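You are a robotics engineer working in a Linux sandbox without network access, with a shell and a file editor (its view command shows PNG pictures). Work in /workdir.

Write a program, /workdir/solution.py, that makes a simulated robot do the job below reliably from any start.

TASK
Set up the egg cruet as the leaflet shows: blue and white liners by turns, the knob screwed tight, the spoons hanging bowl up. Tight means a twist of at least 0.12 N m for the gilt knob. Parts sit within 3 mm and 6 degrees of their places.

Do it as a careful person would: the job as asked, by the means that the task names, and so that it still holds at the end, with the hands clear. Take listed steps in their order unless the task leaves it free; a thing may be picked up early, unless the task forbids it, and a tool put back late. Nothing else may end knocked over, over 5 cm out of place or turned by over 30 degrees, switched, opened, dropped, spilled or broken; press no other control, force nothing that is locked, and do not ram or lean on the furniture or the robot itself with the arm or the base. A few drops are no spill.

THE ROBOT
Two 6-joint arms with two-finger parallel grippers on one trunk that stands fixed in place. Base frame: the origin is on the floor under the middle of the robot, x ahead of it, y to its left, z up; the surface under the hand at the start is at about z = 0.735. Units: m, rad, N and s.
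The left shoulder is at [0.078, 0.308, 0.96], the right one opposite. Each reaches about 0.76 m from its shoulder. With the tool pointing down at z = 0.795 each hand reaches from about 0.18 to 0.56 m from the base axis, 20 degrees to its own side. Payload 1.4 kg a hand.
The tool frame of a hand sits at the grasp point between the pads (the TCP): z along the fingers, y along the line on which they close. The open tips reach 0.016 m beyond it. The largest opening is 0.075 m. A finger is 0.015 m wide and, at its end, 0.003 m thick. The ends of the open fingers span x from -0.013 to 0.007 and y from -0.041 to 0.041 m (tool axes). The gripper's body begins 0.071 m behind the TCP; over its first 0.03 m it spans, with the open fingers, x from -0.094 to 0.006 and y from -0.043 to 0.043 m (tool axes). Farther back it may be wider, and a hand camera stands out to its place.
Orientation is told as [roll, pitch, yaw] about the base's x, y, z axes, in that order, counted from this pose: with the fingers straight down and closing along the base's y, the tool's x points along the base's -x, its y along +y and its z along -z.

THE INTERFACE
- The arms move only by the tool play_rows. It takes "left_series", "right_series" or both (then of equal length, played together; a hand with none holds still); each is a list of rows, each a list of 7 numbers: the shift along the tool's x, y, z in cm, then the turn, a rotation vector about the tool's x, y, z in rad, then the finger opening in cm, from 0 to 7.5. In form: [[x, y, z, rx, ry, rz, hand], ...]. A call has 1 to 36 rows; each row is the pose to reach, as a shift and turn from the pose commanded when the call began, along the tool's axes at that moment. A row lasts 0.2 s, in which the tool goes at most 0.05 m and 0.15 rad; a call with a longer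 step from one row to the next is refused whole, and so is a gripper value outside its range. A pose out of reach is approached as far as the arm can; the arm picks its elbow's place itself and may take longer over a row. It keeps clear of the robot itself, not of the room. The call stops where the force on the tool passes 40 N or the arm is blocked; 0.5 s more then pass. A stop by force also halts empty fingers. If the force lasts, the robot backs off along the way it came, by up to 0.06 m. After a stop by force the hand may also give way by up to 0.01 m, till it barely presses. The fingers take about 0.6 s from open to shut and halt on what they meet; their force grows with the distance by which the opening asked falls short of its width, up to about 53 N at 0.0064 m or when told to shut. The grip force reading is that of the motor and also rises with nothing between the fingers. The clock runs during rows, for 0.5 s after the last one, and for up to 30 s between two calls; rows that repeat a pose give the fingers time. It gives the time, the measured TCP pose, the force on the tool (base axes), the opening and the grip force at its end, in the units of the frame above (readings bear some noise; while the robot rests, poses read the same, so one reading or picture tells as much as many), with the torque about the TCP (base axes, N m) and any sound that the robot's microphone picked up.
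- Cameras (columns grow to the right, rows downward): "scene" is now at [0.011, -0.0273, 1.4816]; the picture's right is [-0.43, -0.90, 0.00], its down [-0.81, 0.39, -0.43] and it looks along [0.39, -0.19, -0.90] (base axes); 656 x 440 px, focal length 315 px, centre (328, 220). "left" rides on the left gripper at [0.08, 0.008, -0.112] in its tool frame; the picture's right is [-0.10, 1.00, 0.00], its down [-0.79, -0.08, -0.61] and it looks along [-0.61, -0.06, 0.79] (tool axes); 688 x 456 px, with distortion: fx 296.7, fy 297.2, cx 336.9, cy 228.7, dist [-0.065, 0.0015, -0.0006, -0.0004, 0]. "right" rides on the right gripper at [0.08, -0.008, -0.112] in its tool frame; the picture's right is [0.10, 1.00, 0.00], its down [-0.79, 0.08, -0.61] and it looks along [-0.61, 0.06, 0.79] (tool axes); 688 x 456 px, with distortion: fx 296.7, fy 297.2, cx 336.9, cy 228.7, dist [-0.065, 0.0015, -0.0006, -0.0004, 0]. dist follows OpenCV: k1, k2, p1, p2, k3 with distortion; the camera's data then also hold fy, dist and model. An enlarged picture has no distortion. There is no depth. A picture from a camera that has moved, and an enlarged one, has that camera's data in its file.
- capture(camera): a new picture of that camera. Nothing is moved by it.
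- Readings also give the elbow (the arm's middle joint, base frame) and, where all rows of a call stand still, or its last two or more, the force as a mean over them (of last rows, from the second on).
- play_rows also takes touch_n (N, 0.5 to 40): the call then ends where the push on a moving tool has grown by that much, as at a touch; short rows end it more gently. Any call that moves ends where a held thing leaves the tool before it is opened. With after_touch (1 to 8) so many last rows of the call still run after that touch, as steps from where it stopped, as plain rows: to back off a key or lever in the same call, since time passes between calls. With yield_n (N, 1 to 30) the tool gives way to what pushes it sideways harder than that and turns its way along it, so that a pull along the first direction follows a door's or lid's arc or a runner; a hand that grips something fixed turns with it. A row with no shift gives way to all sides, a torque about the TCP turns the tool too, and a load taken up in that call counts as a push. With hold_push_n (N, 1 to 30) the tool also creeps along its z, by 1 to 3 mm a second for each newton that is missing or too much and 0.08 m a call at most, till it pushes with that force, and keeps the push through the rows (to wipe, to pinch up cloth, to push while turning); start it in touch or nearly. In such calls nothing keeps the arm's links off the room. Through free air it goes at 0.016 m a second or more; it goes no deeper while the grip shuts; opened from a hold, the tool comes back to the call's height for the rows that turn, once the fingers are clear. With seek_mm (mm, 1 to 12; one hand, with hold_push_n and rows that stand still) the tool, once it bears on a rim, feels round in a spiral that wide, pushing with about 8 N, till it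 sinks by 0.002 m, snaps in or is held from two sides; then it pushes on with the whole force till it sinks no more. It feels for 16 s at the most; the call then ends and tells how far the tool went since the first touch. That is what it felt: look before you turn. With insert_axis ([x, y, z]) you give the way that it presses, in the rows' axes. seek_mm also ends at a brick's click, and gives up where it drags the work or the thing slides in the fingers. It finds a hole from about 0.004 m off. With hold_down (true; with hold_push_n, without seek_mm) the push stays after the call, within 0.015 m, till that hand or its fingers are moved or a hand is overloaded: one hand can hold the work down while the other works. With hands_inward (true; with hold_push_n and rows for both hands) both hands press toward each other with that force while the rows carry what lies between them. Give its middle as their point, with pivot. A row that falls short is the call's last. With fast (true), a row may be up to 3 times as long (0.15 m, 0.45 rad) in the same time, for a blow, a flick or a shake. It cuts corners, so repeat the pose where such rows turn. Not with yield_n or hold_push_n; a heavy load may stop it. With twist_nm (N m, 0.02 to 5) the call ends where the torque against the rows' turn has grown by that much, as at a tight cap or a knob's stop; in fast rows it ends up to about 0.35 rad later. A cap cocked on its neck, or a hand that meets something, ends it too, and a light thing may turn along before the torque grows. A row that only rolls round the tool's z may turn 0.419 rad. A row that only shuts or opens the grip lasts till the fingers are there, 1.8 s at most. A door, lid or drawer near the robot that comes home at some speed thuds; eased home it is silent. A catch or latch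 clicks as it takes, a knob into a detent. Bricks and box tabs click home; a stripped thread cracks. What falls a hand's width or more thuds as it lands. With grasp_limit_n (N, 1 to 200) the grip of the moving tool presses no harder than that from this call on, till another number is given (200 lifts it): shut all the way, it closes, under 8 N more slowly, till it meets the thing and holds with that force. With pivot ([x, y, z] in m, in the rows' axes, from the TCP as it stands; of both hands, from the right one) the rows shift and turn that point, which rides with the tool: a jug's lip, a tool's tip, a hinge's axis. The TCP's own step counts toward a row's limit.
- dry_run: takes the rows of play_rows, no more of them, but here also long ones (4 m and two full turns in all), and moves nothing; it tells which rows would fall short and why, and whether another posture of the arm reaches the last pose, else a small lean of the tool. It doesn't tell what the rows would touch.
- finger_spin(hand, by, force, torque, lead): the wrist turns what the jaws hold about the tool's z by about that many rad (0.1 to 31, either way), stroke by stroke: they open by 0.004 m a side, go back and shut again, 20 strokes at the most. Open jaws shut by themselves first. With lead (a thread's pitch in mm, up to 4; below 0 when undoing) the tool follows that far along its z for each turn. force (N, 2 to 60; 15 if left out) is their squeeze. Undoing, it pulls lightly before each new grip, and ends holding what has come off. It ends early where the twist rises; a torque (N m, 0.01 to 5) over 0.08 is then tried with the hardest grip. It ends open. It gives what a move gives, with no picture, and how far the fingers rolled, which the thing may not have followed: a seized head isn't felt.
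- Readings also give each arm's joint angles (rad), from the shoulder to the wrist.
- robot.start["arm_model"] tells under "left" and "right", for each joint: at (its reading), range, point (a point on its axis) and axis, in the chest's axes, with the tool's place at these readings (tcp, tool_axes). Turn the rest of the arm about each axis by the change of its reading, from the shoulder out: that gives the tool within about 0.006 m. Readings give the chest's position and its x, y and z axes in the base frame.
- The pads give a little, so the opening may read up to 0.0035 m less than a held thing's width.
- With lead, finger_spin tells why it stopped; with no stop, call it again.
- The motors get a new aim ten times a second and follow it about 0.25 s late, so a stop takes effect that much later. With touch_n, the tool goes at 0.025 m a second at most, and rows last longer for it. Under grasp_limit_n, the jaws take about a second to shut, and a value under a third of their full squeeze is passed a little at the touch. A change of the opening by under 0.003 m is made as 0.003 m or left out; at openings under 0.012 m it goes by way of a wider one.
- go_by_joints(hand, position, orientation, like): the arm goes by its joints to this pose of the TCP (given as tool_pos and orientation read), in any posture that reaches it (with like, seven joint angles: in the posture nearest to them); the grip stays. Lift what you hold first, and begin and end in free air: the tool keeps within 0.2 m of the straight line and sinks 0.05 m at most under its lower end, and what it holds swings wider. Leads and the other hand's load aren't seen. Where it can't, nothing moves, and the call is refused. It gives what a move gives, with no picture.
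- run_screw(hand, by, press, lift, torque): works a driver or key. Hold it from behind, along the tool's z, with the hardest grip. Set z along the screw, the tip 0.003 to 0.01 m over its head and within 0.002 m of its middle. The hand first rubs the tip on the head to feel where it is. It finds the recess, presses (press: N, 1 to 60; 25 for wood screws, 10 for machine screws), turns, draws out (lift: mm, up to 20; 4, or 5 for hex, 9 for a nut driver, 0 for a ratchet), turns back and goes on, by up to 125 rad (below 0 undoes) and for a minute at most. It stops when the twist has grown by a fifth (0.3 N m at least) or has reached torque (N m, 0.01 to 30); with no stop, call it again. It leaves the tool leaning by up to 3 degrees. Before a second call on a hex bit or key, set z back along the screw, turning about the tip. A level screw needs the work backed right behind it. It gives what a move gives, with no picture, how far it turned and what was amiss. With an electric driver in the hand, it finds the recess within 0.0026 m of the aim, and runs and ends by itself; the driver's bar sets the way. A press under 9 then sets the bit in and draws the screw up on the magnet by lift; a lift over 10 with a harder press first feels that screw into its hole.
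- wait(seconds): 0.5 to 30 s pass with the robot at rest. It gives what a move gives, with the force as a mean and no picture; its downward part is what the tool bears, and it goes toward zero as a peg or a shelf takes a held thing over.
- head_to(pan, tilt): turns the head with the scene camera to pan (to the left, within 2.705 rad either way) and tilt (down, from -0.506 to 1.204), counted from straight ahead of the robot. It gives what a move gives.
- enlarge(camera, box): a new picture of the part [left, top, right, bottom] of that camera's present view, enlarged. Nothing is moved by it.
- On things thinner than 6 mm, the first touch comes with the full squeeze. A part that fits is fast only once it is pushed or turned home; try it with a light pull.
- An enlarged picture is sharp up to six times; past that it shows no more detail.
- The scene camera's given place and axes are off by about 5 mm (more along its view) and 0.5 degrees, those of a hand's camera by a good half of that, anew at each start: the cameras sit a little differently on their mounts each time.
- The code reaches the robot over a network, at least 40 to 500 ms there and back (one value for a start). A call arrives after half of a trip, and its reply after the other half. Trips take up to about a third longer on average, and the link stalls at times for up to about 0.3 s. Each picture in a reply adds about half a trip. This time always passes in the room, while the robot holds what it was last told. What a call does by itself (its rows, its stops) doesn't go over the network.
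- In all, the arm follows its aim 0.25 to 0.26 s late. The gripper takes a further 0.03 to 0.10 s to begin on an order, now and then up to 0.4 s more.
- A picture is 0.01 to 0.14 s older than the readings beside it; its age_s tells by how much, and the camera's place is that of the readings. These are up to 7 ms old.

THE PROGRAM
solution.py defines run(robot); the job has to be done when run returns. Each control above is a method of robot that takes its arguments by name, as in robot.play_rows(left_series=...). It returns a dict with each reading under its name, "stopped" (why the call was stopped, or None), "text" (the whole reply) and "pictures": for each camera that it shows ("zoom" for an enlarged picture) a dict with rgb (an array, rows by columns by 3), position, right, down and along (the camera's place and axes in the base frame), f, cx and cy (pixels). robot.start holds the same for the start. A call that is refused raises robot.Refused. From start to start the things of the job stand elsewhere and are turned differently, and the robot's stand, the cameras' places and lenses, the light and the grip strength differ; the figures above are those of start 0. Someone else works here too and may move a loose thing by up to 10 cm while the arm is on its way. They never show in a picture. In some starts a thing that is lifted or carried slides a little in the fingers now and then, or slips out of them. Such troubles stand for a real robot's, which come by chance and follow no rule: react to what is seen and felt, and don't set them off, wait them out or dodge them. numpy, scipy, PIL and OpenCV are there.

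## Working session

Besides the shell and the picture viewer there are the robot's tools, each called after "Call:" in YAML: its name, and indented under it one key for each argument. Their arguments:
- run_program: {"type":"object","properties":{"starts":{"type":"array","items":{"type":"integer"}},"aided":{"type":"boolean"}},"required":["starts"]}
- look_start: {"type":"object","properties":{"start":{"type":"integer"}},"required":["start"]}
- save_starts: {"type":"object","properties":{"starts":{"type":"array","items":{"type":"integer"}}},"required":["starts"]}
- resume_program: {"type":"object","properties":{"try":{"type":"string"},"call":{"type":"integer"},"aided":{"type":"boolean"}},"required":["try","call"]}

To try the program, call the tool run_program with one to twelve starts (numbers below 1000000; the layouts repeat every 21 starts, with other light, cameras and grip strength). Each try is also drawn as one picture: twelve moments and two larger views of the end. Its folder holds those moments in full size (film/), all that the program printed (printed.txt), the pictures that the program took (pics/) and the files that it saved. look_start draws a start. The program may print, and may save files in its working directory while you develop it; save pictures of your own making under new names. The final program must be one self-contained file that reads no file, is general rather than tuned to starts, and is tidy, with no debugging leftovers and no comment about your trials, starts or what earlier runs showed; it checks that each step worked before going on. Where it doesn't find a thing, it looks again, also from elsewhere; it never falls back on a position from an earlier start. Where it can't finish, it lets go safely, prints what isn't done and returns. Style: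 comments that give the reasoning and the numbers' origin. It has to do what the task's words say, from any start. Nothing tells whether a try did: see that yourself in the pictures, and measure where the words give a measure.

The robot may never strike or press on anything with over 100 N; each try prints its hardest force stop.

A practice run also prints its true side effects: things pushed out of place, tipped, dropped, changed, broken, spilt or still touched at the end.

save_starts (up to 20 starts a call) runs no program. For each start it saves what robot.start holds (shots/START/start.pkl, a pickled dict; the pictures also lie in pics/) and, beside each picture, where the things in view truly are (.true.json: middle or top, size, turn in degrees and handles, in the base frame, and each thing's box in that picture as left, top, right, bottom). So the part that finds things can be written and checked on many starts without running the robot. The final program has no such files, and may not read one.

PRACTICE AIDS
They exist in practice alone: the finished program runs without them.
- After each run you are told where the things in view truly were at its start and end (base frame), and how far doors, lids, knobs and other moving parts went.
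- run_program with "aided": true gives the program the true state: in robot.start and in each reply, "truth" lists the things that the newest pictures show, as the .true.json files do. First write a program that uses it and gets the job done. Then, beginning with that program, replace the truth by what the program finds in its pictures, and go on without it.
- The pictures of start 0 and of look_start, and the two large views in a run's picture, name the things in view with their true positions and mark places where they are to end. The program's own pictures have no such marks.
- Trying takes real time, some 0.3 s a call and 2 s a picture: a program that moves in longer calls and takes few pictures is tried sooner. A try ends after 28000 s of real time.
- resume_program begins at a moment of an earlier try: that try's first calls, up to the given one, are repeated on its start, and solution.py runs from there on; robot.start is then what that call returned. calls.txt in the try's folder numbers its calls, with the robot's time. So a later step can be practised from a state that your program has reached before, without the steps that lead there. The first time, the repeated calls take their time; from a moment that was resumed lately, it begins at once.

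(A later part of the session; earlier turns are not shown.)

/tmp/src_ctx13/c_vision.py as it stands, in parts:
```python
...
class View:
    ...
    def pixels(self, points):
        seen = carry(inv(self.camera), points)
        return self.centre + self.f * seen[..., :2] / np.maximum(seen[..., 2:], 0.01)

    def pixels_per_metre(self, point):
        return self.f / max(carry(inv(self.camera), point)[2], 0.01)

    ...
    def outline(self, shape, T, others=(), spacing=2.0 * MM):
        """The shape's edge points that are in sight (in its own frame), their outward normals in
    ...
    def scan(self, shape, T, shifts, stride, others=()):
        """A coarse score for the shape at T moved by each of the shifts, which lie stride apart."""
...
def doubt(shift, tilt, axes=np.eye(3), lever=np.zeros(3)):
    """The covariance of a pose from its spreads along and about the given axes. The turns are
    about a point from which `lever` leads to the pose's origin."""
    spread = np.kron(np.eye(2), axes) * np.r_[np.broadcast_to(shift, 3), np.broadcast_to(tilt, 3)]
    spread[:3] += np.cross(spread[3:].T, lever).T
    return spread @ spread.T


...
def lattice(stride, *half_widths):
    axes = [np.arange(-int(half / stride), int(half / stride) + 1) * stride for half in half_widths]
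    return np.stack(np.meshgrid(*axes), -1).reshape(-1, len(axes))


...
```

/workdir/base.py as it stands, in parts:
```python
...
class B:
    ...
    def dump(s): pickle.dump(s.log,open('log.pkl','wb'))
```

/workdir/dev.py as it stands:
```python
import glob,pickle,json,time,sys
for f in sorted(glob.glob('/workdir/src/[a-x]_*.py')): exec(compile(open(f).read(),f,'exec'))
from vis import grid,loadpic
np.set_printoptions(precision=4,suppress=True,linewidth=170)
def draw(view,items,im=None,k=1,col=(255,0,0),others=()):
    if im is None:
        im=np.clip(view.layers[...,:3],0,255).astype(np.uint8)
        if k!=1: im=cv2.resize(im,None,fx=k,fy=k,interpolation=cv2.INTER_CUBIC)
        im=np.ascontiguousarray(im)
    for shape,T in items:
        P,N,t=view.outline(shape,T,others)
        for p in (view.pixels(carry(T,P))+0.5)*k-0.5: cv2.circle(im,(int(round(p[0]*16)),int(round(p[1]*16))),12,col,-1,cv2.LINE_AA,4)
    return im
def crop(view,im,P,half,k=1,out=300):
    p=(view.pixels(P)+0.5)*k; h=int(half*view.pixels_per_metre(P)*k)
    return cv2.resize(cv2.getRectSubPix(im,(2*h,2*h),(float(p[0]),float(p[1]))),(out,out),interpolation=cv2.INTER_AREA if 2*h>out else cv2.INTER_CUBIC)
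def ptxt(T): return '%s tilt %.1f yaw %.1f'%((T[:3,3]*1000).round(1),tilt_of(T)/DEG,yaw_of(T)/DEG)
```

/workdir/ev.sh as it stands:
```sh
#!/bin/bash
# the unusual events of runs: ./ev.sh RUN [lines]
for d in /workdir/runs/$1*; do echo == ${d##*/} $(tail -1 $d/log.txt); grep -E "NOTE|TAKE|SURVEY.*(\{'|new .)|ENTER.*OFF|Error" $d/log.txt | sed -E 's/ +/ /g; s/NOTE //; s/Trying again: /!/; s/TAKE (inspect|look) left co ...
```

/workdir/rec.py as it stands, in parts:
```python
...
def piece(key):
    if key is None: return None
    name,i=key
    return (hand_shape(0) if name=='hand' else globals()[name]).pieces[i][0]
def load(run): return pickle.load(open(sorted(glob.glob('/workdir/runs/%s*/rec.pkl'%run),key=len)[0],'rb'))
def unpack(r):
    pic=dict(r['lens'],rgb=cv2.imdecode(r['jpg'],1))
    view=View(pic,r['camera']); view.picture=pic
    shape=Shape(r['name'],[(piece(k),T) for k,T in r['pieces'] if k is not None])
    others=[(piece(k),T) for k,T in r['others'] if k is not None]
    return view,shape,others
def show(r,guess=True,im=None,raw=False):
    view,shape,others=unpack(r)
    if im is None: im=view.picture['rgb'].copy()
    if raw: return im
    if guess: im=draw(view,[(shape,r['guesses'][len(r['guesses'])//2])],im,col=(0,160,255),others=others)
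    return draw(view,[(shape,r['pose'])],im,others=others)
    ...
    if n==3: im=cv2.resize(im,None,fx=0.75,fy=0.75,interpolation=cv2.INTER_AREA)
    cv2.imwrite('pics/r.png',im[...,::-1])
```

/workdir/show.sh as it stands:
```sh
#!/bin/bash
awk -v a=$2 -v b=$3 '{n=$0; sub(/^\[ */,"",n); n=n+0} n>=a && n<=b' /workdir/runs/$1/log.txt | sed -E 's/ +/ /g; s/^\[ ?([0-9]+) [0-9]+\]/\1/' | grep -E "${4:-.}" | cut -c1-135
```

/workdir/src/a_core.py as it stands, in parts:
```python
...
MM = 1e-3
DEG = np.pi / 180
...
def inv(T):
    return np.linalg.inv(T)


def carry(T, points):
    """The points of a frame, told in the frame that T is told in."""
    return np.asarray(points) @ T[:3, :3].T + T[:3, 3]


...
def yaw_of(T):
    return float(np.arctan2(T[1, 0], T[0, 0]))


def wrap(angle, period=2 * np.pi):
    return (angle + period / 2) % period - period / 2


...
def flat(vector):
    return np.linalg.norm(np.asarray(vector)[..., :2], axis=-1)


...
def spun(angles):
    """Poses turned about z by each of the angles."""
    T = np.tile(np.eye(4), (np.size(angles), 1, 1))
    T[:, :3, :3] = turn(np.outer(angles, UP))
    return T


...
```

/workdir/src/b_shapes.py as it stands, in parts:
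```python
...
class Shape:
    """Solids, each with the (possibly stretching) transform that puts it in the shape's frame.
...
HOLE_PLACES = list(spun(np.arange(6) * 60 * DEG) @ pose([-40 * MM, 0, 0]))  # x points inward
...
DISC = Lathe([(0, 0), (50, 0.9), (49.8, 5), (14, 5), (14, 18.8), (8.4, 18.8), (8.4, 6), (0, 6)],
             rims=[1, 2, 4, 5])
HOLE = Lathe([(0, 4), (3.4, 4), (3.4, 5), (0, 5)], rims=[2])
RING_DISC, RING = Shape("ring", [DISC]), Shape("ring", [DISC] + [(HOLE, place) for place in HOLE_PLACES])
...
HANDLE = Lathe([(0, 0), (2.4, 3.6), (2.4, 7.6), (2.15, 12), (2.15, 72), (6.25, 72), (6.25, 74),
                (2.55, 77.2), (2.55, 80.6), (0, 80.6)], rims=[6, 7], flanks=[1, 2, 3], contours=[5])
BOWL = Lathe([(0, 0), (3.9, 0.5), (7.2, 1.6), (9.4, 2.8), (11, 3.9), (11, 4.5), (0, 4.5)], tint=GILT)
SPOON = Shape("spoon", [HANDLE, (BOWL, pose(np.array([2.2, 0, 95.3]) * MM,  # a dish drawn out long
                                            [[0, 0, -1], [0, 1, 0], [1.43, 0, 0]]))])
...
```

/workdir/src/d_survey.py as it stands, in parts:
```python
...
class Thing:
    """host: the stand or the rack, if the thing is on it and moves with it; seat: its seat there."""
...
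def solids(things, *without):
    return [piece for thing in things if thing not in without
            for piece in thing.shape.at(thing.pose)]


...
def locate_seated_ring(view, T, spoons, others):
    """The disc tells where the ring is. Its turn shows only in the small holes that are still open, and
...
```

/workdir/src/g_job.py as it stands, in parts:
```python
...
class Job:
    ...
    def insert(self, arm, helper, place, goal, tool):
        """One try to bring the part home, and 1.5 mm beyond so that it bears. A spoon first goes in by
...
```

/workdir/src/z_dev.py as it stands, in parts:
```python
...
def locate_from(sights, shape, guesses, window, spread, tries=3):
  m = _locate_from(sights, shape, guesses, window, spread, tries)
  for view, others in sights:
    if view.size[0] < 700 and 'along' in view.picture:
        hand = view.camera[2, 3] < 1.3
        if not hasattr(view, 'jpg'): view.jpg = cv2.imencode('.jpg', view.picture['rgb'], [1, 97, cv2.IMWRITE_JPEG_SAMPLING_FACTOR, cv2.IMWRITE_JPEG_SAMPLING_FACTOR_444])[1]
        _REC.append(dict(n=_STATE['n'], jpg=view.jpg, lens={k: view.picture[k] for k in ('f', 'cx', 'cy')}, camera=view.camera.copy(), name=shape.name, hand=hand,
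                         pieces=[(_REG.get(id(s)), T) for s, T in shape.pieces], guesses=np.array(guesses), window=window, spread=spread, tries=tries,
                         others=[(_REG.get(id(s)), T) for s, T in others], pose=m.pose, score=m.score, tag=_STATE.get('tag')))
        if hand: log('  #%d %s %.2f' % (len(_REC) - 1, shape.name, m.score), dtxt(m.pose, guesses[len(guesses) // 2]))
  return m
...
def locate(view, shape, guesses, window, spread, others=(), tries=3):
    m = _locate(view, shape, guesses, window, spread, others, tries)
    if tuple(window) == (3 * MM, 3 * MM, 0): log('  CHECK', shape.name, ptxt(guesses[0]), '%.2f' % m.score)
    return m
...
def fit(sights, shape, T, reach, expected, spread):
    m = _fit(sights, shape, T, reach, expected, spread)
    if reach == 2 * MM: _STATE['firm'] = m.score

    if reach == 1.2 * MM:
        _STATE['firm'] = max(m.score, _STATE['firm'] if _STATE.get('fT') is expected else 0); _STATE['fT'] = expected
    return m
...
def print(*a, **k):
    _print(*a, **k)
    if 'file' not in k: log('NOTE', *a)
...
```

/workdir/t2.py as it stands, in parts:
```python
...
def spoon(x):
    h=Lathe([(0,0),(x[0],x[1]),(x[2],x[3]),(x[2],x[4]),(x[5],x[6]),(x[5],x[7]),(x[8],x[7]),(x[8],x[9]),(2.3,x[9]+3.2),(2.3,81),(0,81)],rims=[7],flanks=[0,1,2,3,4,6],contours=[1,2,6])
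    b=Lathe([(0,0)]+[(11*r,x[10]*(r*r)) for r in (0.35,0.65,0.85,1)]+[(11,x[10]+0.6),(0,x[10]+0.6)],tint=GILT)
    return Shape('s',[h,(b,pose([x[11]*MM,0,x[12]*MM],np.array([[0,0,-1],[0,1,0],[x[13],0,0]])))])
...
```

```bash
cd /workdir; ./ev.sh 034 | grep -vE "cup|liner|inspect" | cut -c1-110; ./show.sh 034_start1 710 840 "HELD|LINED|LEFT|NOTE|ringyaw|HELPER|ENTER|ACROSS|TAKE|jaws" | sed 's/ ringyaw//' | awk '{printf "%s | ", $0} /NOTE|ENTER|LINED/{print ""}' | cut -c1-420
```

```text
== 034_start1 [1166 2454] END
230 put down
498  {} new knob[ 577 -328 752] t89 y150
498 TAKE knob right cost 2 [ 577 -328 752] t89 y150 turn 180 pitch 80 RELAY
504 put down
515  {} new knob[ 374 -198 745 ] t85 y135
526  {} new knob[ 368 -196 753] t89 y137
526 TAKE knob right cost 0 [ 368 -196 753] t89 y137 turn 0 pitch 55 seat
733 missed
747 missed
762 missed
778 missed
779 !the spoon does not go onto its seat.
804 missed
859 missed
874 missed
928 missed
1039 dump at time None
1083 !a spoon is turned otherwise than was thought.
1120 !a spoon is turned otherwise than was thought.
1136 !a spoon is turned otherwise than was thought.
1145 !a spoon is turned otherwise than was thought.
1166 The cruet is set up.
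== 034_start12 [883 1825] END
338 TAKE ring right cost 0 [ 538 -187 745] t6 y39 turn -30 pitch 15 seat
370  {} new knob[ 501 -484 765 ] t91 y-55
370 TAKE knob right cost 2 [ 501 -484 765 ] t91 y-55 turn 180 pitch 80 RELAY
376 put down
388  {} new knob[262 159 758] t85 y-91
399  {} new knob[257 161 763] t90 y-104
399 TAKE knob left cost 0 [257 161 763] t90 y-104 turn 0 pitch 55 seat
799 dump at time None
883 The cruet is set up.
== 034_start14 [965 1986] END
375  {} new knob[ 594 -409 757] t91 y130
375 TAKE knob right cost 2 [ 594 -409 757] t91 y130 turn 180 pitch 120 RELAY
382 put down
395  {} new knob[375 61 751] t82 y45
406  {} new knob[372 65 751 ] t76 y45
406 TAKE knob left cost 0 [372 65 751 ] t76 y45 turn 0 pitch 45 seat
706 missed
728 missed
785 missed
858 dump at time None
860 !a spoon is turned otherwise than was thought.
965 The cruet is set up.
== 034_start2 [940 1969] END
380  {} new knob[ 637 -411 741] t78 y-59
380 TAKE knob right cost 3 [ 637 -411 741] t78 y-59 turn -0 pitch 100 RELAY
386 put down
398  {} new knob[ 424 -375 748] t85 y-90
409  {} new knob[ 420 -373 757] t90 y86
409 TAKE knob right cost 0 [ 420 -373 757] t90 y86 turn 0 pitch 55 seat
691 missed
707 missed
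723 missed
812 missed
842 dump at time None
940 The cruet is set up.
== 034_start3 [891 1839] END
376  {} new knob[ 522 -349 762] t91 y160
376 TAKE knob right cost 2 [ 522 -349 762] t91 y160 turn 180 pitch 100 RELAY
382 put down
393  {} new knob[ 361 -280 756] t80 y-47
404  {} new knob[ 359 -282 756] t78 y-48
404 TAKE knob right cost 0 [ 359 -282 756] t78 y-48 turn 0 pitch 45 seat
761 missed
777 missed
807 dump at time None
891 The cruet is set up.
== 034_start9 [834 1666] END
359  {} new knob[ 489 -372 752] t0 y-180
750 dump at time None
834 The cruet is set up.
710 TAKE spoon left cost 1.12 [561.9 258.9 735.6] t0.3 y-0 turn 60 pitch 30 -> [472.3 -2.6 769.1] t0.1 y180 seat | 714 LEFT 0.7 | 715 jaws w 4.3 f 25.1 F [0.5, -0.1, 0.9] | 718 HELPER across 0.87 far 0.36 | 720 left 0.6 | 722 right 0.1 | 723 #396 ACROSS 0.40 [-0.3 -3.4 -1. ] [-1.1 0.2 0.1] | 723 HELD [ 0.6 -0.2 0.2] [ 0.9 -0.4 -0.3] firm 0.77 | 726 left 0.6 | 728 right 0.2 | 729 #402 ACROSS 0.38 [-0.2 -3.1 -0.3] [-1.
733 LEFT 9.0 | 733 NOTE missed | 
736 left 0.6 | 738 right 0.1 | 739 #408 ACROSS 0.41 [-0.3 -3.3 -0.6] [-1.3 0.3 0.4] | 739 HELD [ 0.1 -0.1 -0.3] [0.4 0.1 0.3] firm 0.82 | 742 left 0.6 | 744 right 0.1 | 745 #414 ACROSS 0.39 [-0.1 -1.9 0. ] [-1.4 0.1 0.1] | 745 HELD [-0.2 -0.2 0.2] [-0.5 0.1 0.2] firm 0.70 | 746 LINED [ 0.7 0.1 79.7] [ 0.1 -0.1 -0.2] target [3.1 1.6 0.4] [-0.5 -0.5 -1. ] | 
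747 LEFT 9.2 | 747 NOTE missed | 
750 left 0.5 | 752 right 0.0 | 753 #420 ACROSS 0.40 [-0. -0.6 0. ] [-0.5 0. 0.6] | 753 HELD [ 0. 0.9 -0. ] [0.5 0. 0.7] firm 0.75 | 756 left 0.4 | 758 right 0.1 | 759 #426 ACROSS 0.38 [-0.1 -1. -0.2] [-0.5 0. 0.1] | 759 HELD [ 0. 0.2 -0. ] [ 0.2 -0. 0.1] firm 0.72 | 761 LINED [ 0.6 0.1 79.1] [-0. -0.2 -0.1] target [ 2.6 -1.3 -0.1] [-0.5 -0.4 -1. ] | 
762 LEFT 9.2 | 762 NOTE missed | 
765 left 0.4 | 767 right -0.1 | 768 #432 ACROSS 0.41 [-0.1 -1.6 -0.1] [-0.9 0.1 0.1] | 768 HELD [-0.3 -0.7 -0.1] [-0.3 0.2 0.3] firm 0.74 | 771 left 0.4 | 773 right -0.0 | 774 #438 ACROSS 0.40 [-0.1 -1.4 -0.2] [-0.8 0.1 0.1] | 774 HELD [0.3 0.1 0. ] [-0. -0.2 -0.1] firm 0.68 | 777 LINED [-0. -0.2 74.4] [-0.1 0.1 0.2] target [ 3.3 3. -0.1] [-0.5 -0.5 -1. ] | 
778 LEFT 9.4 | 778 NOTE missed | 
779 NOTE Trying again: the spoon does not go onto its seat. | 
780 jaws w 74.8 f 0.0 F [-0.4, 0.2, 0.8] | 790 HELPER across 0.86 far 0.29 | 792 left -3.0 | 794 right -0.4 | 795 #446 ACROSS 0.48 [-1.4 1. -1. ] [ 1.1 1.5 -0. ] | 795 HELD [ 0.4 -0.7 -1.1] [ 0.2 0.4 -0.1] firm 0.71 | 798 left -10.0 | 800 right -0.5 | 801 #452 ACROSS 0.49 [-3.6 2.5 1.4] [ 0.8 1.1 -0.4] | 801 HELD [-1.4 0.9 1.4] [-0.2 -0.1 -0.4] firm 0.76 | 803 LINED [-0.2 0. 75.5] [-0. 0.2 0. ] target [ 6.3 -1.1 0.3]
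804 LEFT 8.5 | 804 NOTE missed | 
807 left -3.3 | 809 right -0.7 | 810 #458 ACROSS 0.46 [-3.9 2.8 -0.2] [ 2.2 2.8 -0.2] | 810 HELD [-4.1 2.8 -0.7] [ 2.3 3.1 -0.3] firm 0.73 | 813 left -0.8 | 815 right -0.6 | 816 #464 ACROSS 0.48 [-2.3 1.5 -0.4] [ 0.4 1. -0.3] | 816 HELD [-0.2 -0.2 -0.5] [-0.6 -0.1 -0.2] firm 0.73 | 819 LINED [ 0.9 0.1 76. ] [ 0.1 -0.1 -0.4] target [ 2.2 1. -1.6] [-0.2 -0.5 -0.6] | 
820 LEFT -0.2 | 822 left -1.2 | 824 right -1.0 | 825 #470 ACROSS 0.44 [-2.9 2.1 0.5] [1.1 1.3 0. ] | 825 HELD [-1.7 0.7 1.2] [0.4 0.7 0. ] firm 0.70 | 826 LEFT 1.5 | 827 jaws w 18.3 f 0.0 F [-0.5, -0.1, 0.9] | 830 left -0.9 | 830 ENTER spoon ok [0.9 2. 0. ] [0.7 0.2 3.3] firm 0.70 play -0.9 | 
836 TAKE spoon left cost 1.14 [562. 308.9 735.6] t0.3 y-0 turn 60 pitch 35 -> [472.2 -4.8 769.1] t0.1 y177 seat | 840 LEFT 2.0 | 
```

```bash
cd /workdir; ./show.sh 034_start1 742 747 | head -24; python - <<'EOF'
from rec import *
R=load('034_start1'); ims=[]
for k in (410,412,414,460,462,464):
    r=R[k]; im=show(r,False); cv2.putText(im,'#%d %s %.2f'%(k,r['name'],r['score']),(5,22),0,0.7,(255,255,0),2); ims.append(cv2.resize(im,(688,456)))
im=np.vstack([np.hstack(ims[:3]),np.hstack(ims[3:])]); cv2.imwrite('pics/r.png',cv2.resize(im,None,fx=0.85,fy=0.85,interpolation=cv2.INTER_AREA)[...,::-1])
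EOF
```

```text
742 #410 ring 0.59 [-0.1 -0. -0.2] [0.1 0.2 0. ]
742 ringyaw left 0.6
743 #411 stand 0.65 [ 0.7 0.6 -0. ] [-0.4 -0.4 -0.6]
744 #412 ring 0.70 [-0.4 -0.2 0.2] [ 0. 0.2 -0. ]
744 ringyaw right 0.1
745 #413 spoon 0.75 [ -0.2 -11.7 -1.1] [-6.5 0. -0.1]
745 #414 ACROSS 0.39 [-0.1 -1.9 0. ] [-1.4 0.1 0.1]
745 HELD [-0.2 -0.2 0.2] [-0.5 0.1 0.2] firm 0.70
745 play 0.6
746 sink l err [ 0.5 -0.1 1.7] [ 0.1 -0.1 -0.2] F [4.0, -1.2, 1.3] w 4.3 
746 LINED [ 0.7 0.1 79.7] [ 0.1 -0.1 -0.2] target [3.1 1.6 0.4] [-0.5 -0.5 -1. ]
747 sink l err [0.2 0.6 9.2] [-0.5 -0.6 -0. ] F [6.4, -2.9, 3.7] w 4.3 
747 LEFT 9.2
747 NOTE missed
```

View /workdir/pics/r.png

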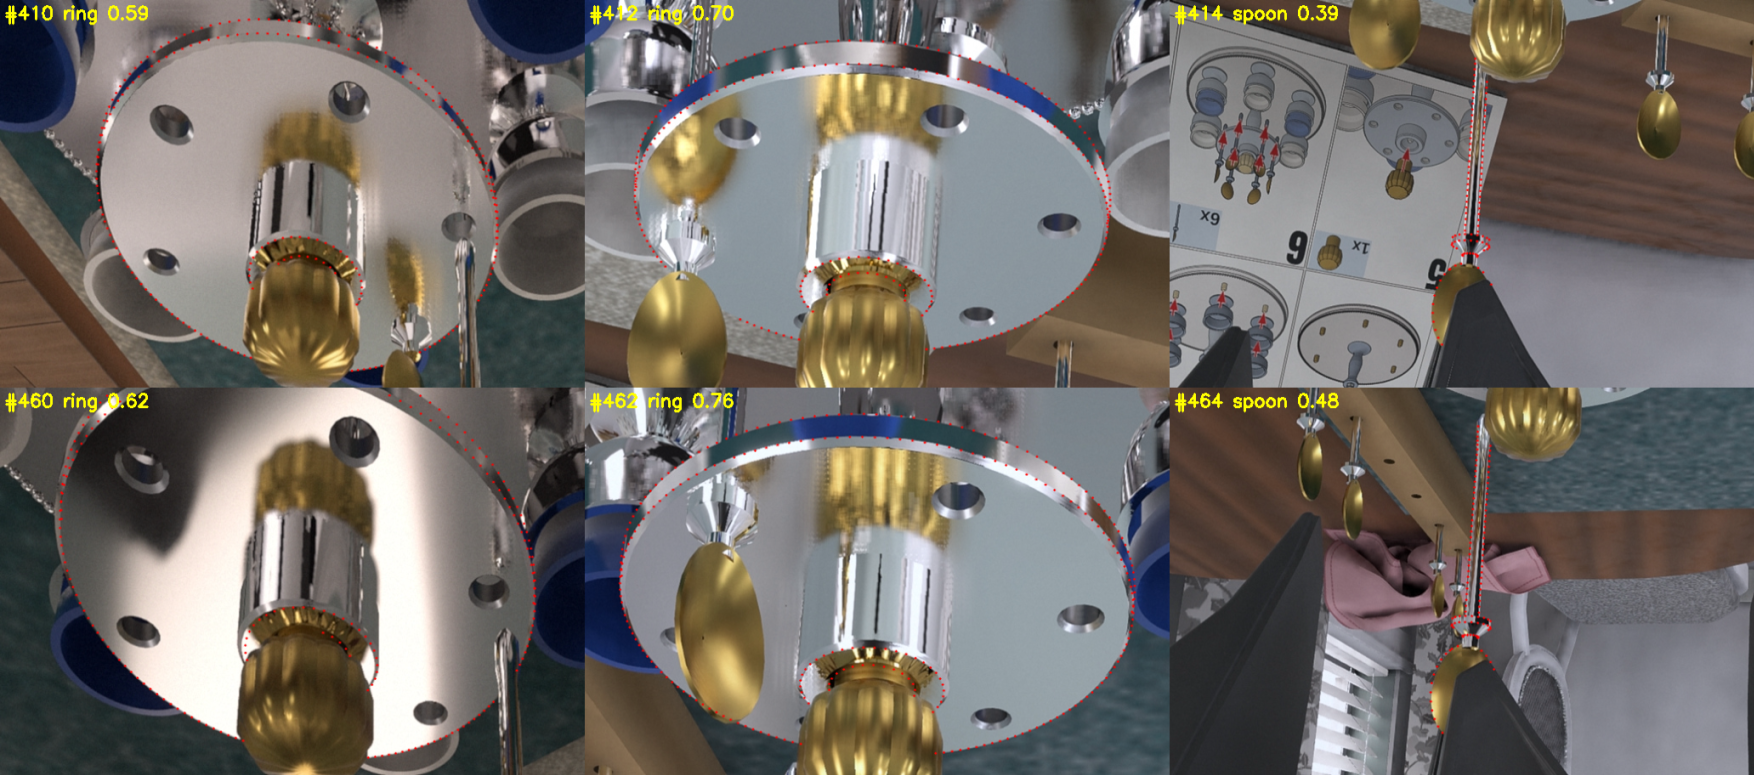

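```bash
cd /workdir; cat > /tmp/play3.py <<'EOF'
import sys,re; sys.path.insert(0,'/workdir')
from rec import *
from multiprocessing import Pool
RING_HOLES=Shape("ring", [(HOLE, place) for place in HOLE_PLACES])
def old_ring(view, T, spoons, others):
    hiding, shifts = others + solids(spoons), lattice(0.4 * MM, 0.5 * MM, 0.5 * MM, 0)
    handles = Shape("spoons", [(HANDLE, inv(T) @ spoon.pose) for spoon in spoons])
    bowls = [piece for piece in solids(spoons) if piece[0] is BOWL]
    T = locate(view, RING_DISC, [T], [2 * MM] * 3, doubt(1 * MM, [0.01, 0.01, 0.001]), hiding).pose
    def score(option):
        holes = view.scan(RING_HOLES, option, shifts, 0.4 * MM, hiding + [(DISC, T)]).max()
        if not spoons: return holes
        return holes + view.scan(handles, option, shifts, 1.5 * MM, others + bowls + [(DISC, T)]).max()
    T = max(T @ spun(np.arange(-12, 12.1, 0.5) * DEG), key=score)
    return fit([(view, hiding)], RING, T, 0.8 * MM, T, doubt(1 * MM, [0.005, 0.005, 0.03]))
def cases(run):
    R=load(run); S=None
    for i,r in enumerate(R):
        if r['name']=='stand' and r['hand']: S=r['pose']
        if r['name']=='ring' and r['hand'] and len(r['pieces'])==1 and r['tag']=='seat':
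            view,shape,others=unpack(r); T=r['guesses'][0]
            isin=lambda p: abs((inv(T)@p[1])[2,3]+0.067)<0.004 and flat((inv(T)@p[1])[:3,3])<0.05
            idx=[k for k,p in enumerate(others) if p[0] is HANDLE and isin(p)]
            if not any(p[0] is HANDLE and flat((inv(T)@p[1])[:3,3])<0.06 for p in others): continue
            spoons=[Thing(SPOON,others[k][1]) for k in idx]; rest=[p for k,p in enumerate(others) if k not in idx and k-1 not in idx]
            yield i,view,T,spoons,rest,S
def one(run):
    out=[]
    for i,view,T,spoons,rest,S in cases(run):
        y=lambda m: wrap(yaw_of(inv(S)@m.pose),60*DEG)/DEG
        a=old_ring(view,T,spoons,rest); b=locate_seated_ring(view,T,spoons,rest)
        out.append('%.1f'%y(b) if abs(y(a)-y(b))<0.7 else '<#%d n%d old %.1f new %.1f>'%(i,len(spoons),y(a),y(b)))
    return run+'\n    '+' '.join(out)
if __name__=='__main__':
    for t in Pool(2).map(one,sys.argv[1:]): print(t)
EOF
export OMP_NUM_THREADS=1 OPENBLAS_NUM_THREADS=1; time python /tmp/play3.py 034_start1 034_start2 034_start3 034_start14 034_start9 034_start12
```

```text
034_start1
    -0.1 -0.9 -0.1 -0.3 -0.2 0.1 <#383 n1 old 5.2 new -0.1> 0.6 0.1 0.6 0.2 0.6 0.1 0.6 0.1 0.5 0.0 0.4 0.1 0.4 -0.1 0.4 -0.0 <#442 n1 old -6.9 new -3.0> -0.3 -9.9 -0.5 <#454 n1 old -0.2 new -3.2> -0.7 -0.2 -0.6 -1.2 -1.0 -0.9 -4.0 -2.5 -2.0 -2.4 -2.0 -2.5 -2.0 -2.5 -2.0 -2.5 -2.1 -2.5 -2.0 -2.5 -2.9 -3.6 -3.8 -3.5 -3.7 -3.6 -3.9 -3.6 -3.8 -3.6 -3.9 -4.2 -5.6 -5.4 -5.9 -5.0 -7.9 -6.8 -6.1 -4.4 -4.8 -4.7 -4.8 -5.1 -4.9 -2.1
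034_start2
    0.1 -0.4 0.3 -0.4 -0.6 -0.4 -0.3 -0.7 -0.9 -0.7 -0.9 0.2 -0.4 2.0 1.8 2.1 1.7 2.0 1.1 1.2 0.8 -0.0 0.8 -0.1 0.9 0.9 0.9 1.2 0.9 -0.4 1.0 0.1 0.9 1.0 1.0 0.3 1.0 0.1 1.4 -0.3 0.9 0.6 0.6 0.4 0.2 0.5 -0.5 0.1 -0.8 0.1 -0.8 -0.1 -1.0 0.1 -1.0 0.5 <#498 n5 old -1.1 new -2.1> 0.0
034_start3
    -0.1 0.3 -0.1 0.3 -0.2 0.4 -0.2 -0.1 -0.1 -0.2 -0.1 -0.0 -0.1 -0.1 0.3 -0.1 0.1 0.0 0.0 -0.1 -0.3 -0.9 -1.2 -0.9 -1.2 -1.3 -1.2 -0.6 -1.2 -0.8 -1.3 -0.8 -1.2 -0.3 -0.2 0.4 <#425 n5 old -3.5 new -0.6> 0.7 <#431 n5 old 4.8 new -0.6> 0.5 <#437 n5 old 4.9 new -0.8> 0.4 <#443 n5 old 4.7 new -0.5> 0.1 <#449 n5 old 4.7 new 0.5> 0.6 <#455 n5 old -4.8 new -1.4> 1.4 <#461 n5 old 4.7 new -0.9> <#465 n6 old -3.3 new -0.1>
034_start14
    -0.2 -0.2 -0.2 -0.2 0.2 -0.2 1.5 1.3 1.1 1.2 1.1 2.0 0.8 1.1 0.2 0.4 0.0 0.5 0.2 0.8 0.3 1.0 0.7 1.2 0.7 1.2 0.9 1.1 0.9 -0.3 -0.7 -1.7 -2.1 -3.0 -2.1 -1.4 -1.9 -1.1 -0.8 -0.7 -0.8 -0.7 -0.6 -0.8 -0.9 -0.7 -0.8 -0.9 -1.6 -1.0 -2.3 -0.2 -2.5 0.2 -1.9 <#488 n6 old -4.6 new -0.7>
034_start9
    -0.5 -0.4 -0.6 -0.4 -0.1 0.1 -0.1 0.2 0.2 0.2 0.1 0.4 0.5 -0.8 -0.9 -0.8 -0.9 -0.9 -0.9 -0.9 -0.6 -0.7 -0.4 -0.7 -0.3 -1.0 -0.6 -2.3 -2.1 -1.1 -2.2 -1.0 -2.1 -1.2 -0.9 -2.0 -2.0 -2.0 -2.1 -2.3 -2.2 <#397 n6 old -6.1 new -1.1>
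034_start12
    -0.1 0.2 -0.1 0.1 -0.2 0.3 -0.2 0.3 -0.4 0.4 -0.4 -0.6 -0.8 -0.7 -0.2 -0.8 -1.1 -0.7 -1.9 -1.6 -2.3 -2.6 -3.0 -2.4 -3.0 -1.4 -2.5 -0.6 -1.0 -1.7 -1.9 -1.8 -1.0 -2.0 -0.8 -1.7 <#425 n5 old -3.6 new -5.2> -1.8 -2.5 -1.1 -2.4 <#441 n6 old -5.4 new -1.6>
real	4m52.158s
user	8m43.219s
sys	0m4.714s
```

```bash
cd /workdir; cat > /tmp/play4.py <<'EOF'
import sys; sys.path.insert(0,'/tmp'); sys.path.insert(0,'/workdir')
from play3 import *
want=[int(a) for a in sys.argv[2:]]; ims=[]
for i,view,T,spoons,others,S in cases(sys.argv[1]):
    if i not in want: continue
    hiding, shifts = others + solids(spoons), lattice(0.4 * MM, 0.5 * MM, 0.5 * MM, 0)
    hanging = Shape("spoons", [(solid, inv(T) @ place) for solid, place in solids(spoons)])
    holes = Shape("holes", [(HOLE, place) for place in HOLE_PLACES if all(flat((T @ place - spoon.pose)[:3, 3]) > 0.02 for spoon in spoons)])
    T = locate(view, RING_DISC, [T], [2 * MM] * 3, doubt(1 * MM, [0.01, 0.01, 0.001]), hiding).pose
    y0=wrap(yaw_of(inv(S)@T),60*DEG)/DEG; print(i,'prior %.1f'%y0)
    for shape, stride, cover in ((holes, 0.4 * MM, hiding), (hanging, 1.2 * MM, others)):
        print('  ',shape.name,' '.join('%2.0f'%(100*view.scan(shape,o,shifts,stride,cover+[(DISC,T)]).max()) for o in T@spun(np.arange(-12,12.1,1)*DEG)),len(view.outline(shape,T,cover+[(DISC,T)],4*MM)[0]))
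    T0=T@spun((-0.5-y0)*DEG)[0]
    ims.append(cv2.resize(draw(view,[(holes,T0),(hanging,T0)],view.picture['rgb'].copy(),others=others+[(DISC,T)]),(688,456)))
cv2.imwrite('pics/r.png',np.hstack(ims[:2])[...,::-1])
EOF
python /tmp/play4.py 034_start1 442 448 454 460 410
```

```text
410 prior 0.6
   holes  6 11 14 13  7  5  8  9 14 20 33 35 47 42 31 23 18 13 10  7  6 12 13 11 10 64
   spoons 12  9 10 14 14 15 16 15 17 18 20 25 33 36 31 28 23 16 17 19 19 18 15 13 11 31
442 prior -0.5
   holes  6  9  9  8  9  8  6  8 13 19 30 33 37 35 31 25 19 11 11 11  9  9 10 10  9 80
   spoons  3  1  2  6  7 10 14 23 29  0  0  0  0  0  0  0  0  0  0  0  0  0  0  0  0 3
448 prior -3.0
   holes  4  5  7  8 11  9  9  7  6  7 10 16 24 33 40 47 37 33 20 20 12  8  8  9 13 80
   spoons  2  2  7  8  8 25  0  0  0  0  0  0  0  0  0  0  0  0  0  0  0  0  0  0  0 1
454 prior -10.0
   holes  5  6  5  5  5  5  4  4  5  7  7  9  9  7  6  6  8 13 20 27 31 43 42 36 29 59
   spoons  6  7  8  6  7  7  5  2  2 -0  1  9 13 11 16 27 29 31 30  0  0  0  0  0  0 14
460 prior -3.3
   holes  5  4  7  8 10 10 11  8  7  7 12 18 20 29 34 46 38 31 20 15 14 12 10 10 13 80
   spoons  2 13 16 15 12  7  0  0  0  0  0  0  0  0  0  0  0  0  0  0  0  0  0  0  0 1
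```

View /workdir/pics/r.png

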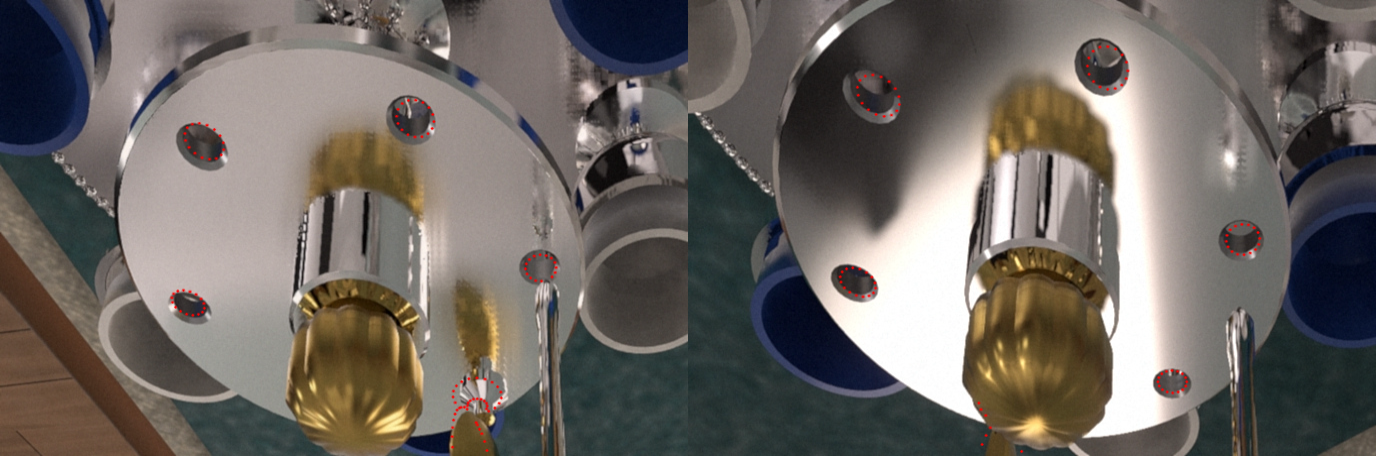

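```bash
cd /workdir; cat > /tmp/play5.py <<'EOF'
import sys; sys.path.insert(0,'/tmp'); sys.path.insert(0,'/workdir')
from play3 import *
def curves(run):
    out=[]
    for i,view,T,spoons,others,S in cases(run):
        if not spoons: continue
        hiding, shifts = others + solids(spoons), lattice(0.4 * MM, 0.5 * MM, 0.5 * MM, 0)
        hanging = Shape("spoons", [(solid, inv(T) @ place) for solid, place in solids(spoons)])
        holes = Shape("holes", [(HOLE, place) for place in HOLE_PLACES if all(flat((T @ place - spoon.pose)[:3, 3]) > 0.02 for spoon in spoons)])
        T = locate(view, RING_DISC, [T], [2 * MM] * 3, doubt(1 * MM, [0.01, 0.01, 0.001]), hiding).pose
        y0=wrap(yaw_of(inv(S)@T),60*DEG)/DEG; cs=[]
        for shape, stride, cover in ((holes, 0.4 * MM, hiding), (hanging, 1.2 * MM, others)):
            cs.append((np.array([view.scan(shape,o,shifts,stride,cover+[(DISC,T)]).max() for o in T@spun(np.arange(-12,12.1,0.5)*DEG)]),len(view.outline(shape,T,cover+[(DISC,T)],4*MM)[0])) if shape.pieces else (np.zeros(49),0))
        out.append((run,i,len(spoons),y0,cs))
    return out
if __name__=='__main__':
    pickle.dump(sum(Pool(2).map(curves,sys.argv[1:],1),[]),open('/tmp/curves.pkl','wb'))
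EOF
export OMP_NUM_THREADS=1 OPENBLAS_NUM_THREADS=1; time python /tmp/play5.py 034_start1 034_start2 034_start3 034_start14 034_start9 034_start12 032_start21 032_start22 032_start35
cat > /tmp/play6.py <<'EOF'
import pickle,numpy as np
C=pickle.load(open('/tmp/curves.pkl','rb')); A=np.arange(-12,12.1,0.5); print(len(C))
V={'equal':lambda n:1,'sqrt':np.sqrt,'cap':lambda n:min(n,40)**0.5,'lin':lambda n:min(n,30)}
for run,i,n,y0,cs in C:
    e=[]
    for f in V.values():
        s=sum(c*f(k) for c,k in cs)
        if n==6: s=np.convolve(s,[1,2,3,2,1],'same')
        e.append(y0+A[np.argmax(s)])
    if np.ptp(e)>0.6 or abs(e[1])>5.2: print(run,i,'n%d'%n,'prior %.1f'%y0,[k for c,k in cs],np.round(e,1))
EOF
python /tmp/play6.py
```

```text
414
034_start1 442 n1 prior -0.5 [80, 3] [-4.  -0.5 -0.5 -0.5]
034_start1 448 n1 prior -3.0 [80, 1] [-9.5  0.   0.   0. ]
034_start1 454 n1 prior -10.0 [59, 14] [-4.  -0.5 -0.5 -0.5]
034_start1 560 n4 prior -3.6 [32, 125] [-4.1 -5.1 -4.1 -4.1]
034_start1 567 n4 prior -5.9 [32, 132] [-5.9 -5.9 -5.9 -5.9]
034_start1 569 n4 prior -5.9 [32, 187] [-6.4 -6.4 -6.4 -6.4]
034_start1 573 n4 prior -5.5 [32, 148] [-6. -6. -6. -6.]
034_start1 575 n4 prior -5.5 [32, 186] [-6. -6. -6. -6.]
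034_start1 579 n4 prior -6.0 [28, 153] [-8. -8. -8. -8.]
034_start1 581 n4 prior -6.0 [27, 189] [-7.5 -7.5 -7.5 -7.5]
034_start1 585 n5 prior -7.9 [16, 192] [-5.4 -6.4 -6.4 -6.4]
034_start1 592 n5 prior -5.2 [16, 154] [-5.2 -5.7 -5.2 -5.2]
034_start1 594 n5 prior -5.2 [16, 172] [-5.7 -5.7 -5.7 -5.7]
034_start1 598 n5 prior -4.3 [16, 162] [-5.3 -5.3 -5.3 -5.3]
034_start1 604 n5 prior -4.7 [13, 171] [-5.7 -5.7 -5.7 -5.7]
034_start2 400 n3 prior -0.1 [48, 101] [0.9 1.9 0.9 0.9]
034_start2 412 n3 prior 1.2 [48, 94] [1.2 2.2 1.2 1.2]
034_start2 424 n3 prior 0.1 [48, 100] [1.1 2.1 1.1 1.1]
034_start2 455 n4 prior 0.9 [32, 151] [0.4 1.4 1.4 0.4]
034_start2 465 n5 prior 0.2 [16, 173] [ 0.2 -1.3  0.2  0.2]
034_start2 498 n5 prior 0.1 [12, 244] [-1.9 -0.9 -0.9 -0.9]
034_start3 398 n4 prior -2.6 [18, 151] [-1.1 -2.1 -1.1 -1.1]
034_start3 441 n5 prior 0.5 [13, 186] [ 1. -0. -0. -0.]
034_start3 459 n5 prior 0.6 [13, 175] [1.6 0.6 0.6 0.6]
034_start14 457 n4 prior -0.9 [29, 130] [-0.9  0.1 -0.9 -0.9]
034_start14 484 n5 prior -0.2 [5, 194] [-3.2 -0.2 -0.2 -0.2]
034_start9 385 n5 prior -2.0 [14, 215] [-2. -1. -2. -2.]
034_start12 373 n3 prior -2.9 [39, 123] [-2.4 -1.4 -2.4 -2.4]
034_start12 425 n5 prior -1.4 [5, 220] [-5.4  0.1 -5.4  0.1]
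034_start12 431 n5 prior -1.7 [7, 215] [-3.2 -4.2 -4.2 -4.2]
032_start21 442 n1 prior 0.7 [77, 6] [2.2 0.7 0.7 0.7]
032_start21 499 n4 prior 3.4 [32, 150] [2.9 3.9 2.9 2.9]
032_start21 566 n4 prior 4.0 [13, 121] [5.  5.5 5.5 5.5]
032_start21 572 n5 prior 5.5 [0, 178] [5.5 5.5 5.5 5.5]
032_start21 580 n5 prior 8.4 [16, 195] [3.9 1.9 3.9 3.9]
032_start22 429 n4 prior -2.4 [32, 123] [-1.9 -2.9 -1.9 -1.9]
032_start22 431 n4 prior -2.4 [32, 157] [-1.4 -2.4 -1.4 -1.4]
032_start22 455 n5 prior -1.4 [5, 221] [ 1.1 -2.4  1.1 -2.4]
032_start22 461 n5 prior -1.1 [5, 225] [ 0.9 -1.6  0.9 -1.6]
032_start22 467 n5 prior -1.3 [5, 224] [ 0.7 -1.8  0.7 -1.8]
032_start35 457 n5 prior 2.9 [12, 197] [2.9 4.4 2.9 2.9]
real	3m25.392s
user	6m15.228s
sys	0m4.442s
```

```bash
cd /workdir; grep -nE "#6(3[6-9]|5[2-9]|6[0-9]|7[01]) spoon" runs/034_start1/log.txt | cut -c1-90; python - <<'EOF'
from rec import *
R=load('034_start1'); ims=[]
for k in (639,655,659,661,665,671):
    r=R[k]; view,shape,_=unpack(r); im=show(r,False); raw=view.picture['rgb']
    c=view.pixels(carry(r['pose'],[0,0,0.09])).round().astype(int); h=int(0.03*view.pixels_per_metre(r['pose'][:3,3]))
    cut=lambda a: cv2.resize(cv2.getRectSubPix(a,(2*h,2*h),tuple(map(float,c))),(270,270),interpolation=cv2.INTER_CUBIC)
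    t=np.vstack([cut(raw),cut(im)]); cv2.putText(t,'#%d %.2f'%(k,r['score']),(5,22),0,0.6,(255,255,0),2); ims.append(t)
cv2.imwrite('pics/r.png',np.hstack(ims)[...,::-1])
EOF
```

```text
1609:[1083  2294]   #639 spoon 0.44 [-1.1  1.   0.3] [-0.4  1.2 16.8]
1663:[1120  2368]   #655 spoon 0.61 [1.6 0.1 0. ] [ -1.2  -0.5 -16.7]
1675:[1129  2384]   #659 spoon 0.36 [0.9 0.  0.1] [   0.9    0.  -179.6]
1686:[1136  2396]   #661 spoon 0.37 [1.7 1.  0.1] [-0.3 -0.1 22.4]
1698:[1145  2417]   #665 spoon 0.56 [ 1.4 -0.4  0.1] [ -0.3  -0.5 -17.9]
1710:[1154  2433]   #669 spoon 0.46 [ 2.4 -0.5  0.1] [  -0.9    0.3 -178.2]
1721:[1161  2443]   #671 spoon 0.47 [-0.1  1.4  0. ] [  -1.6    0.5 -178.4]
```

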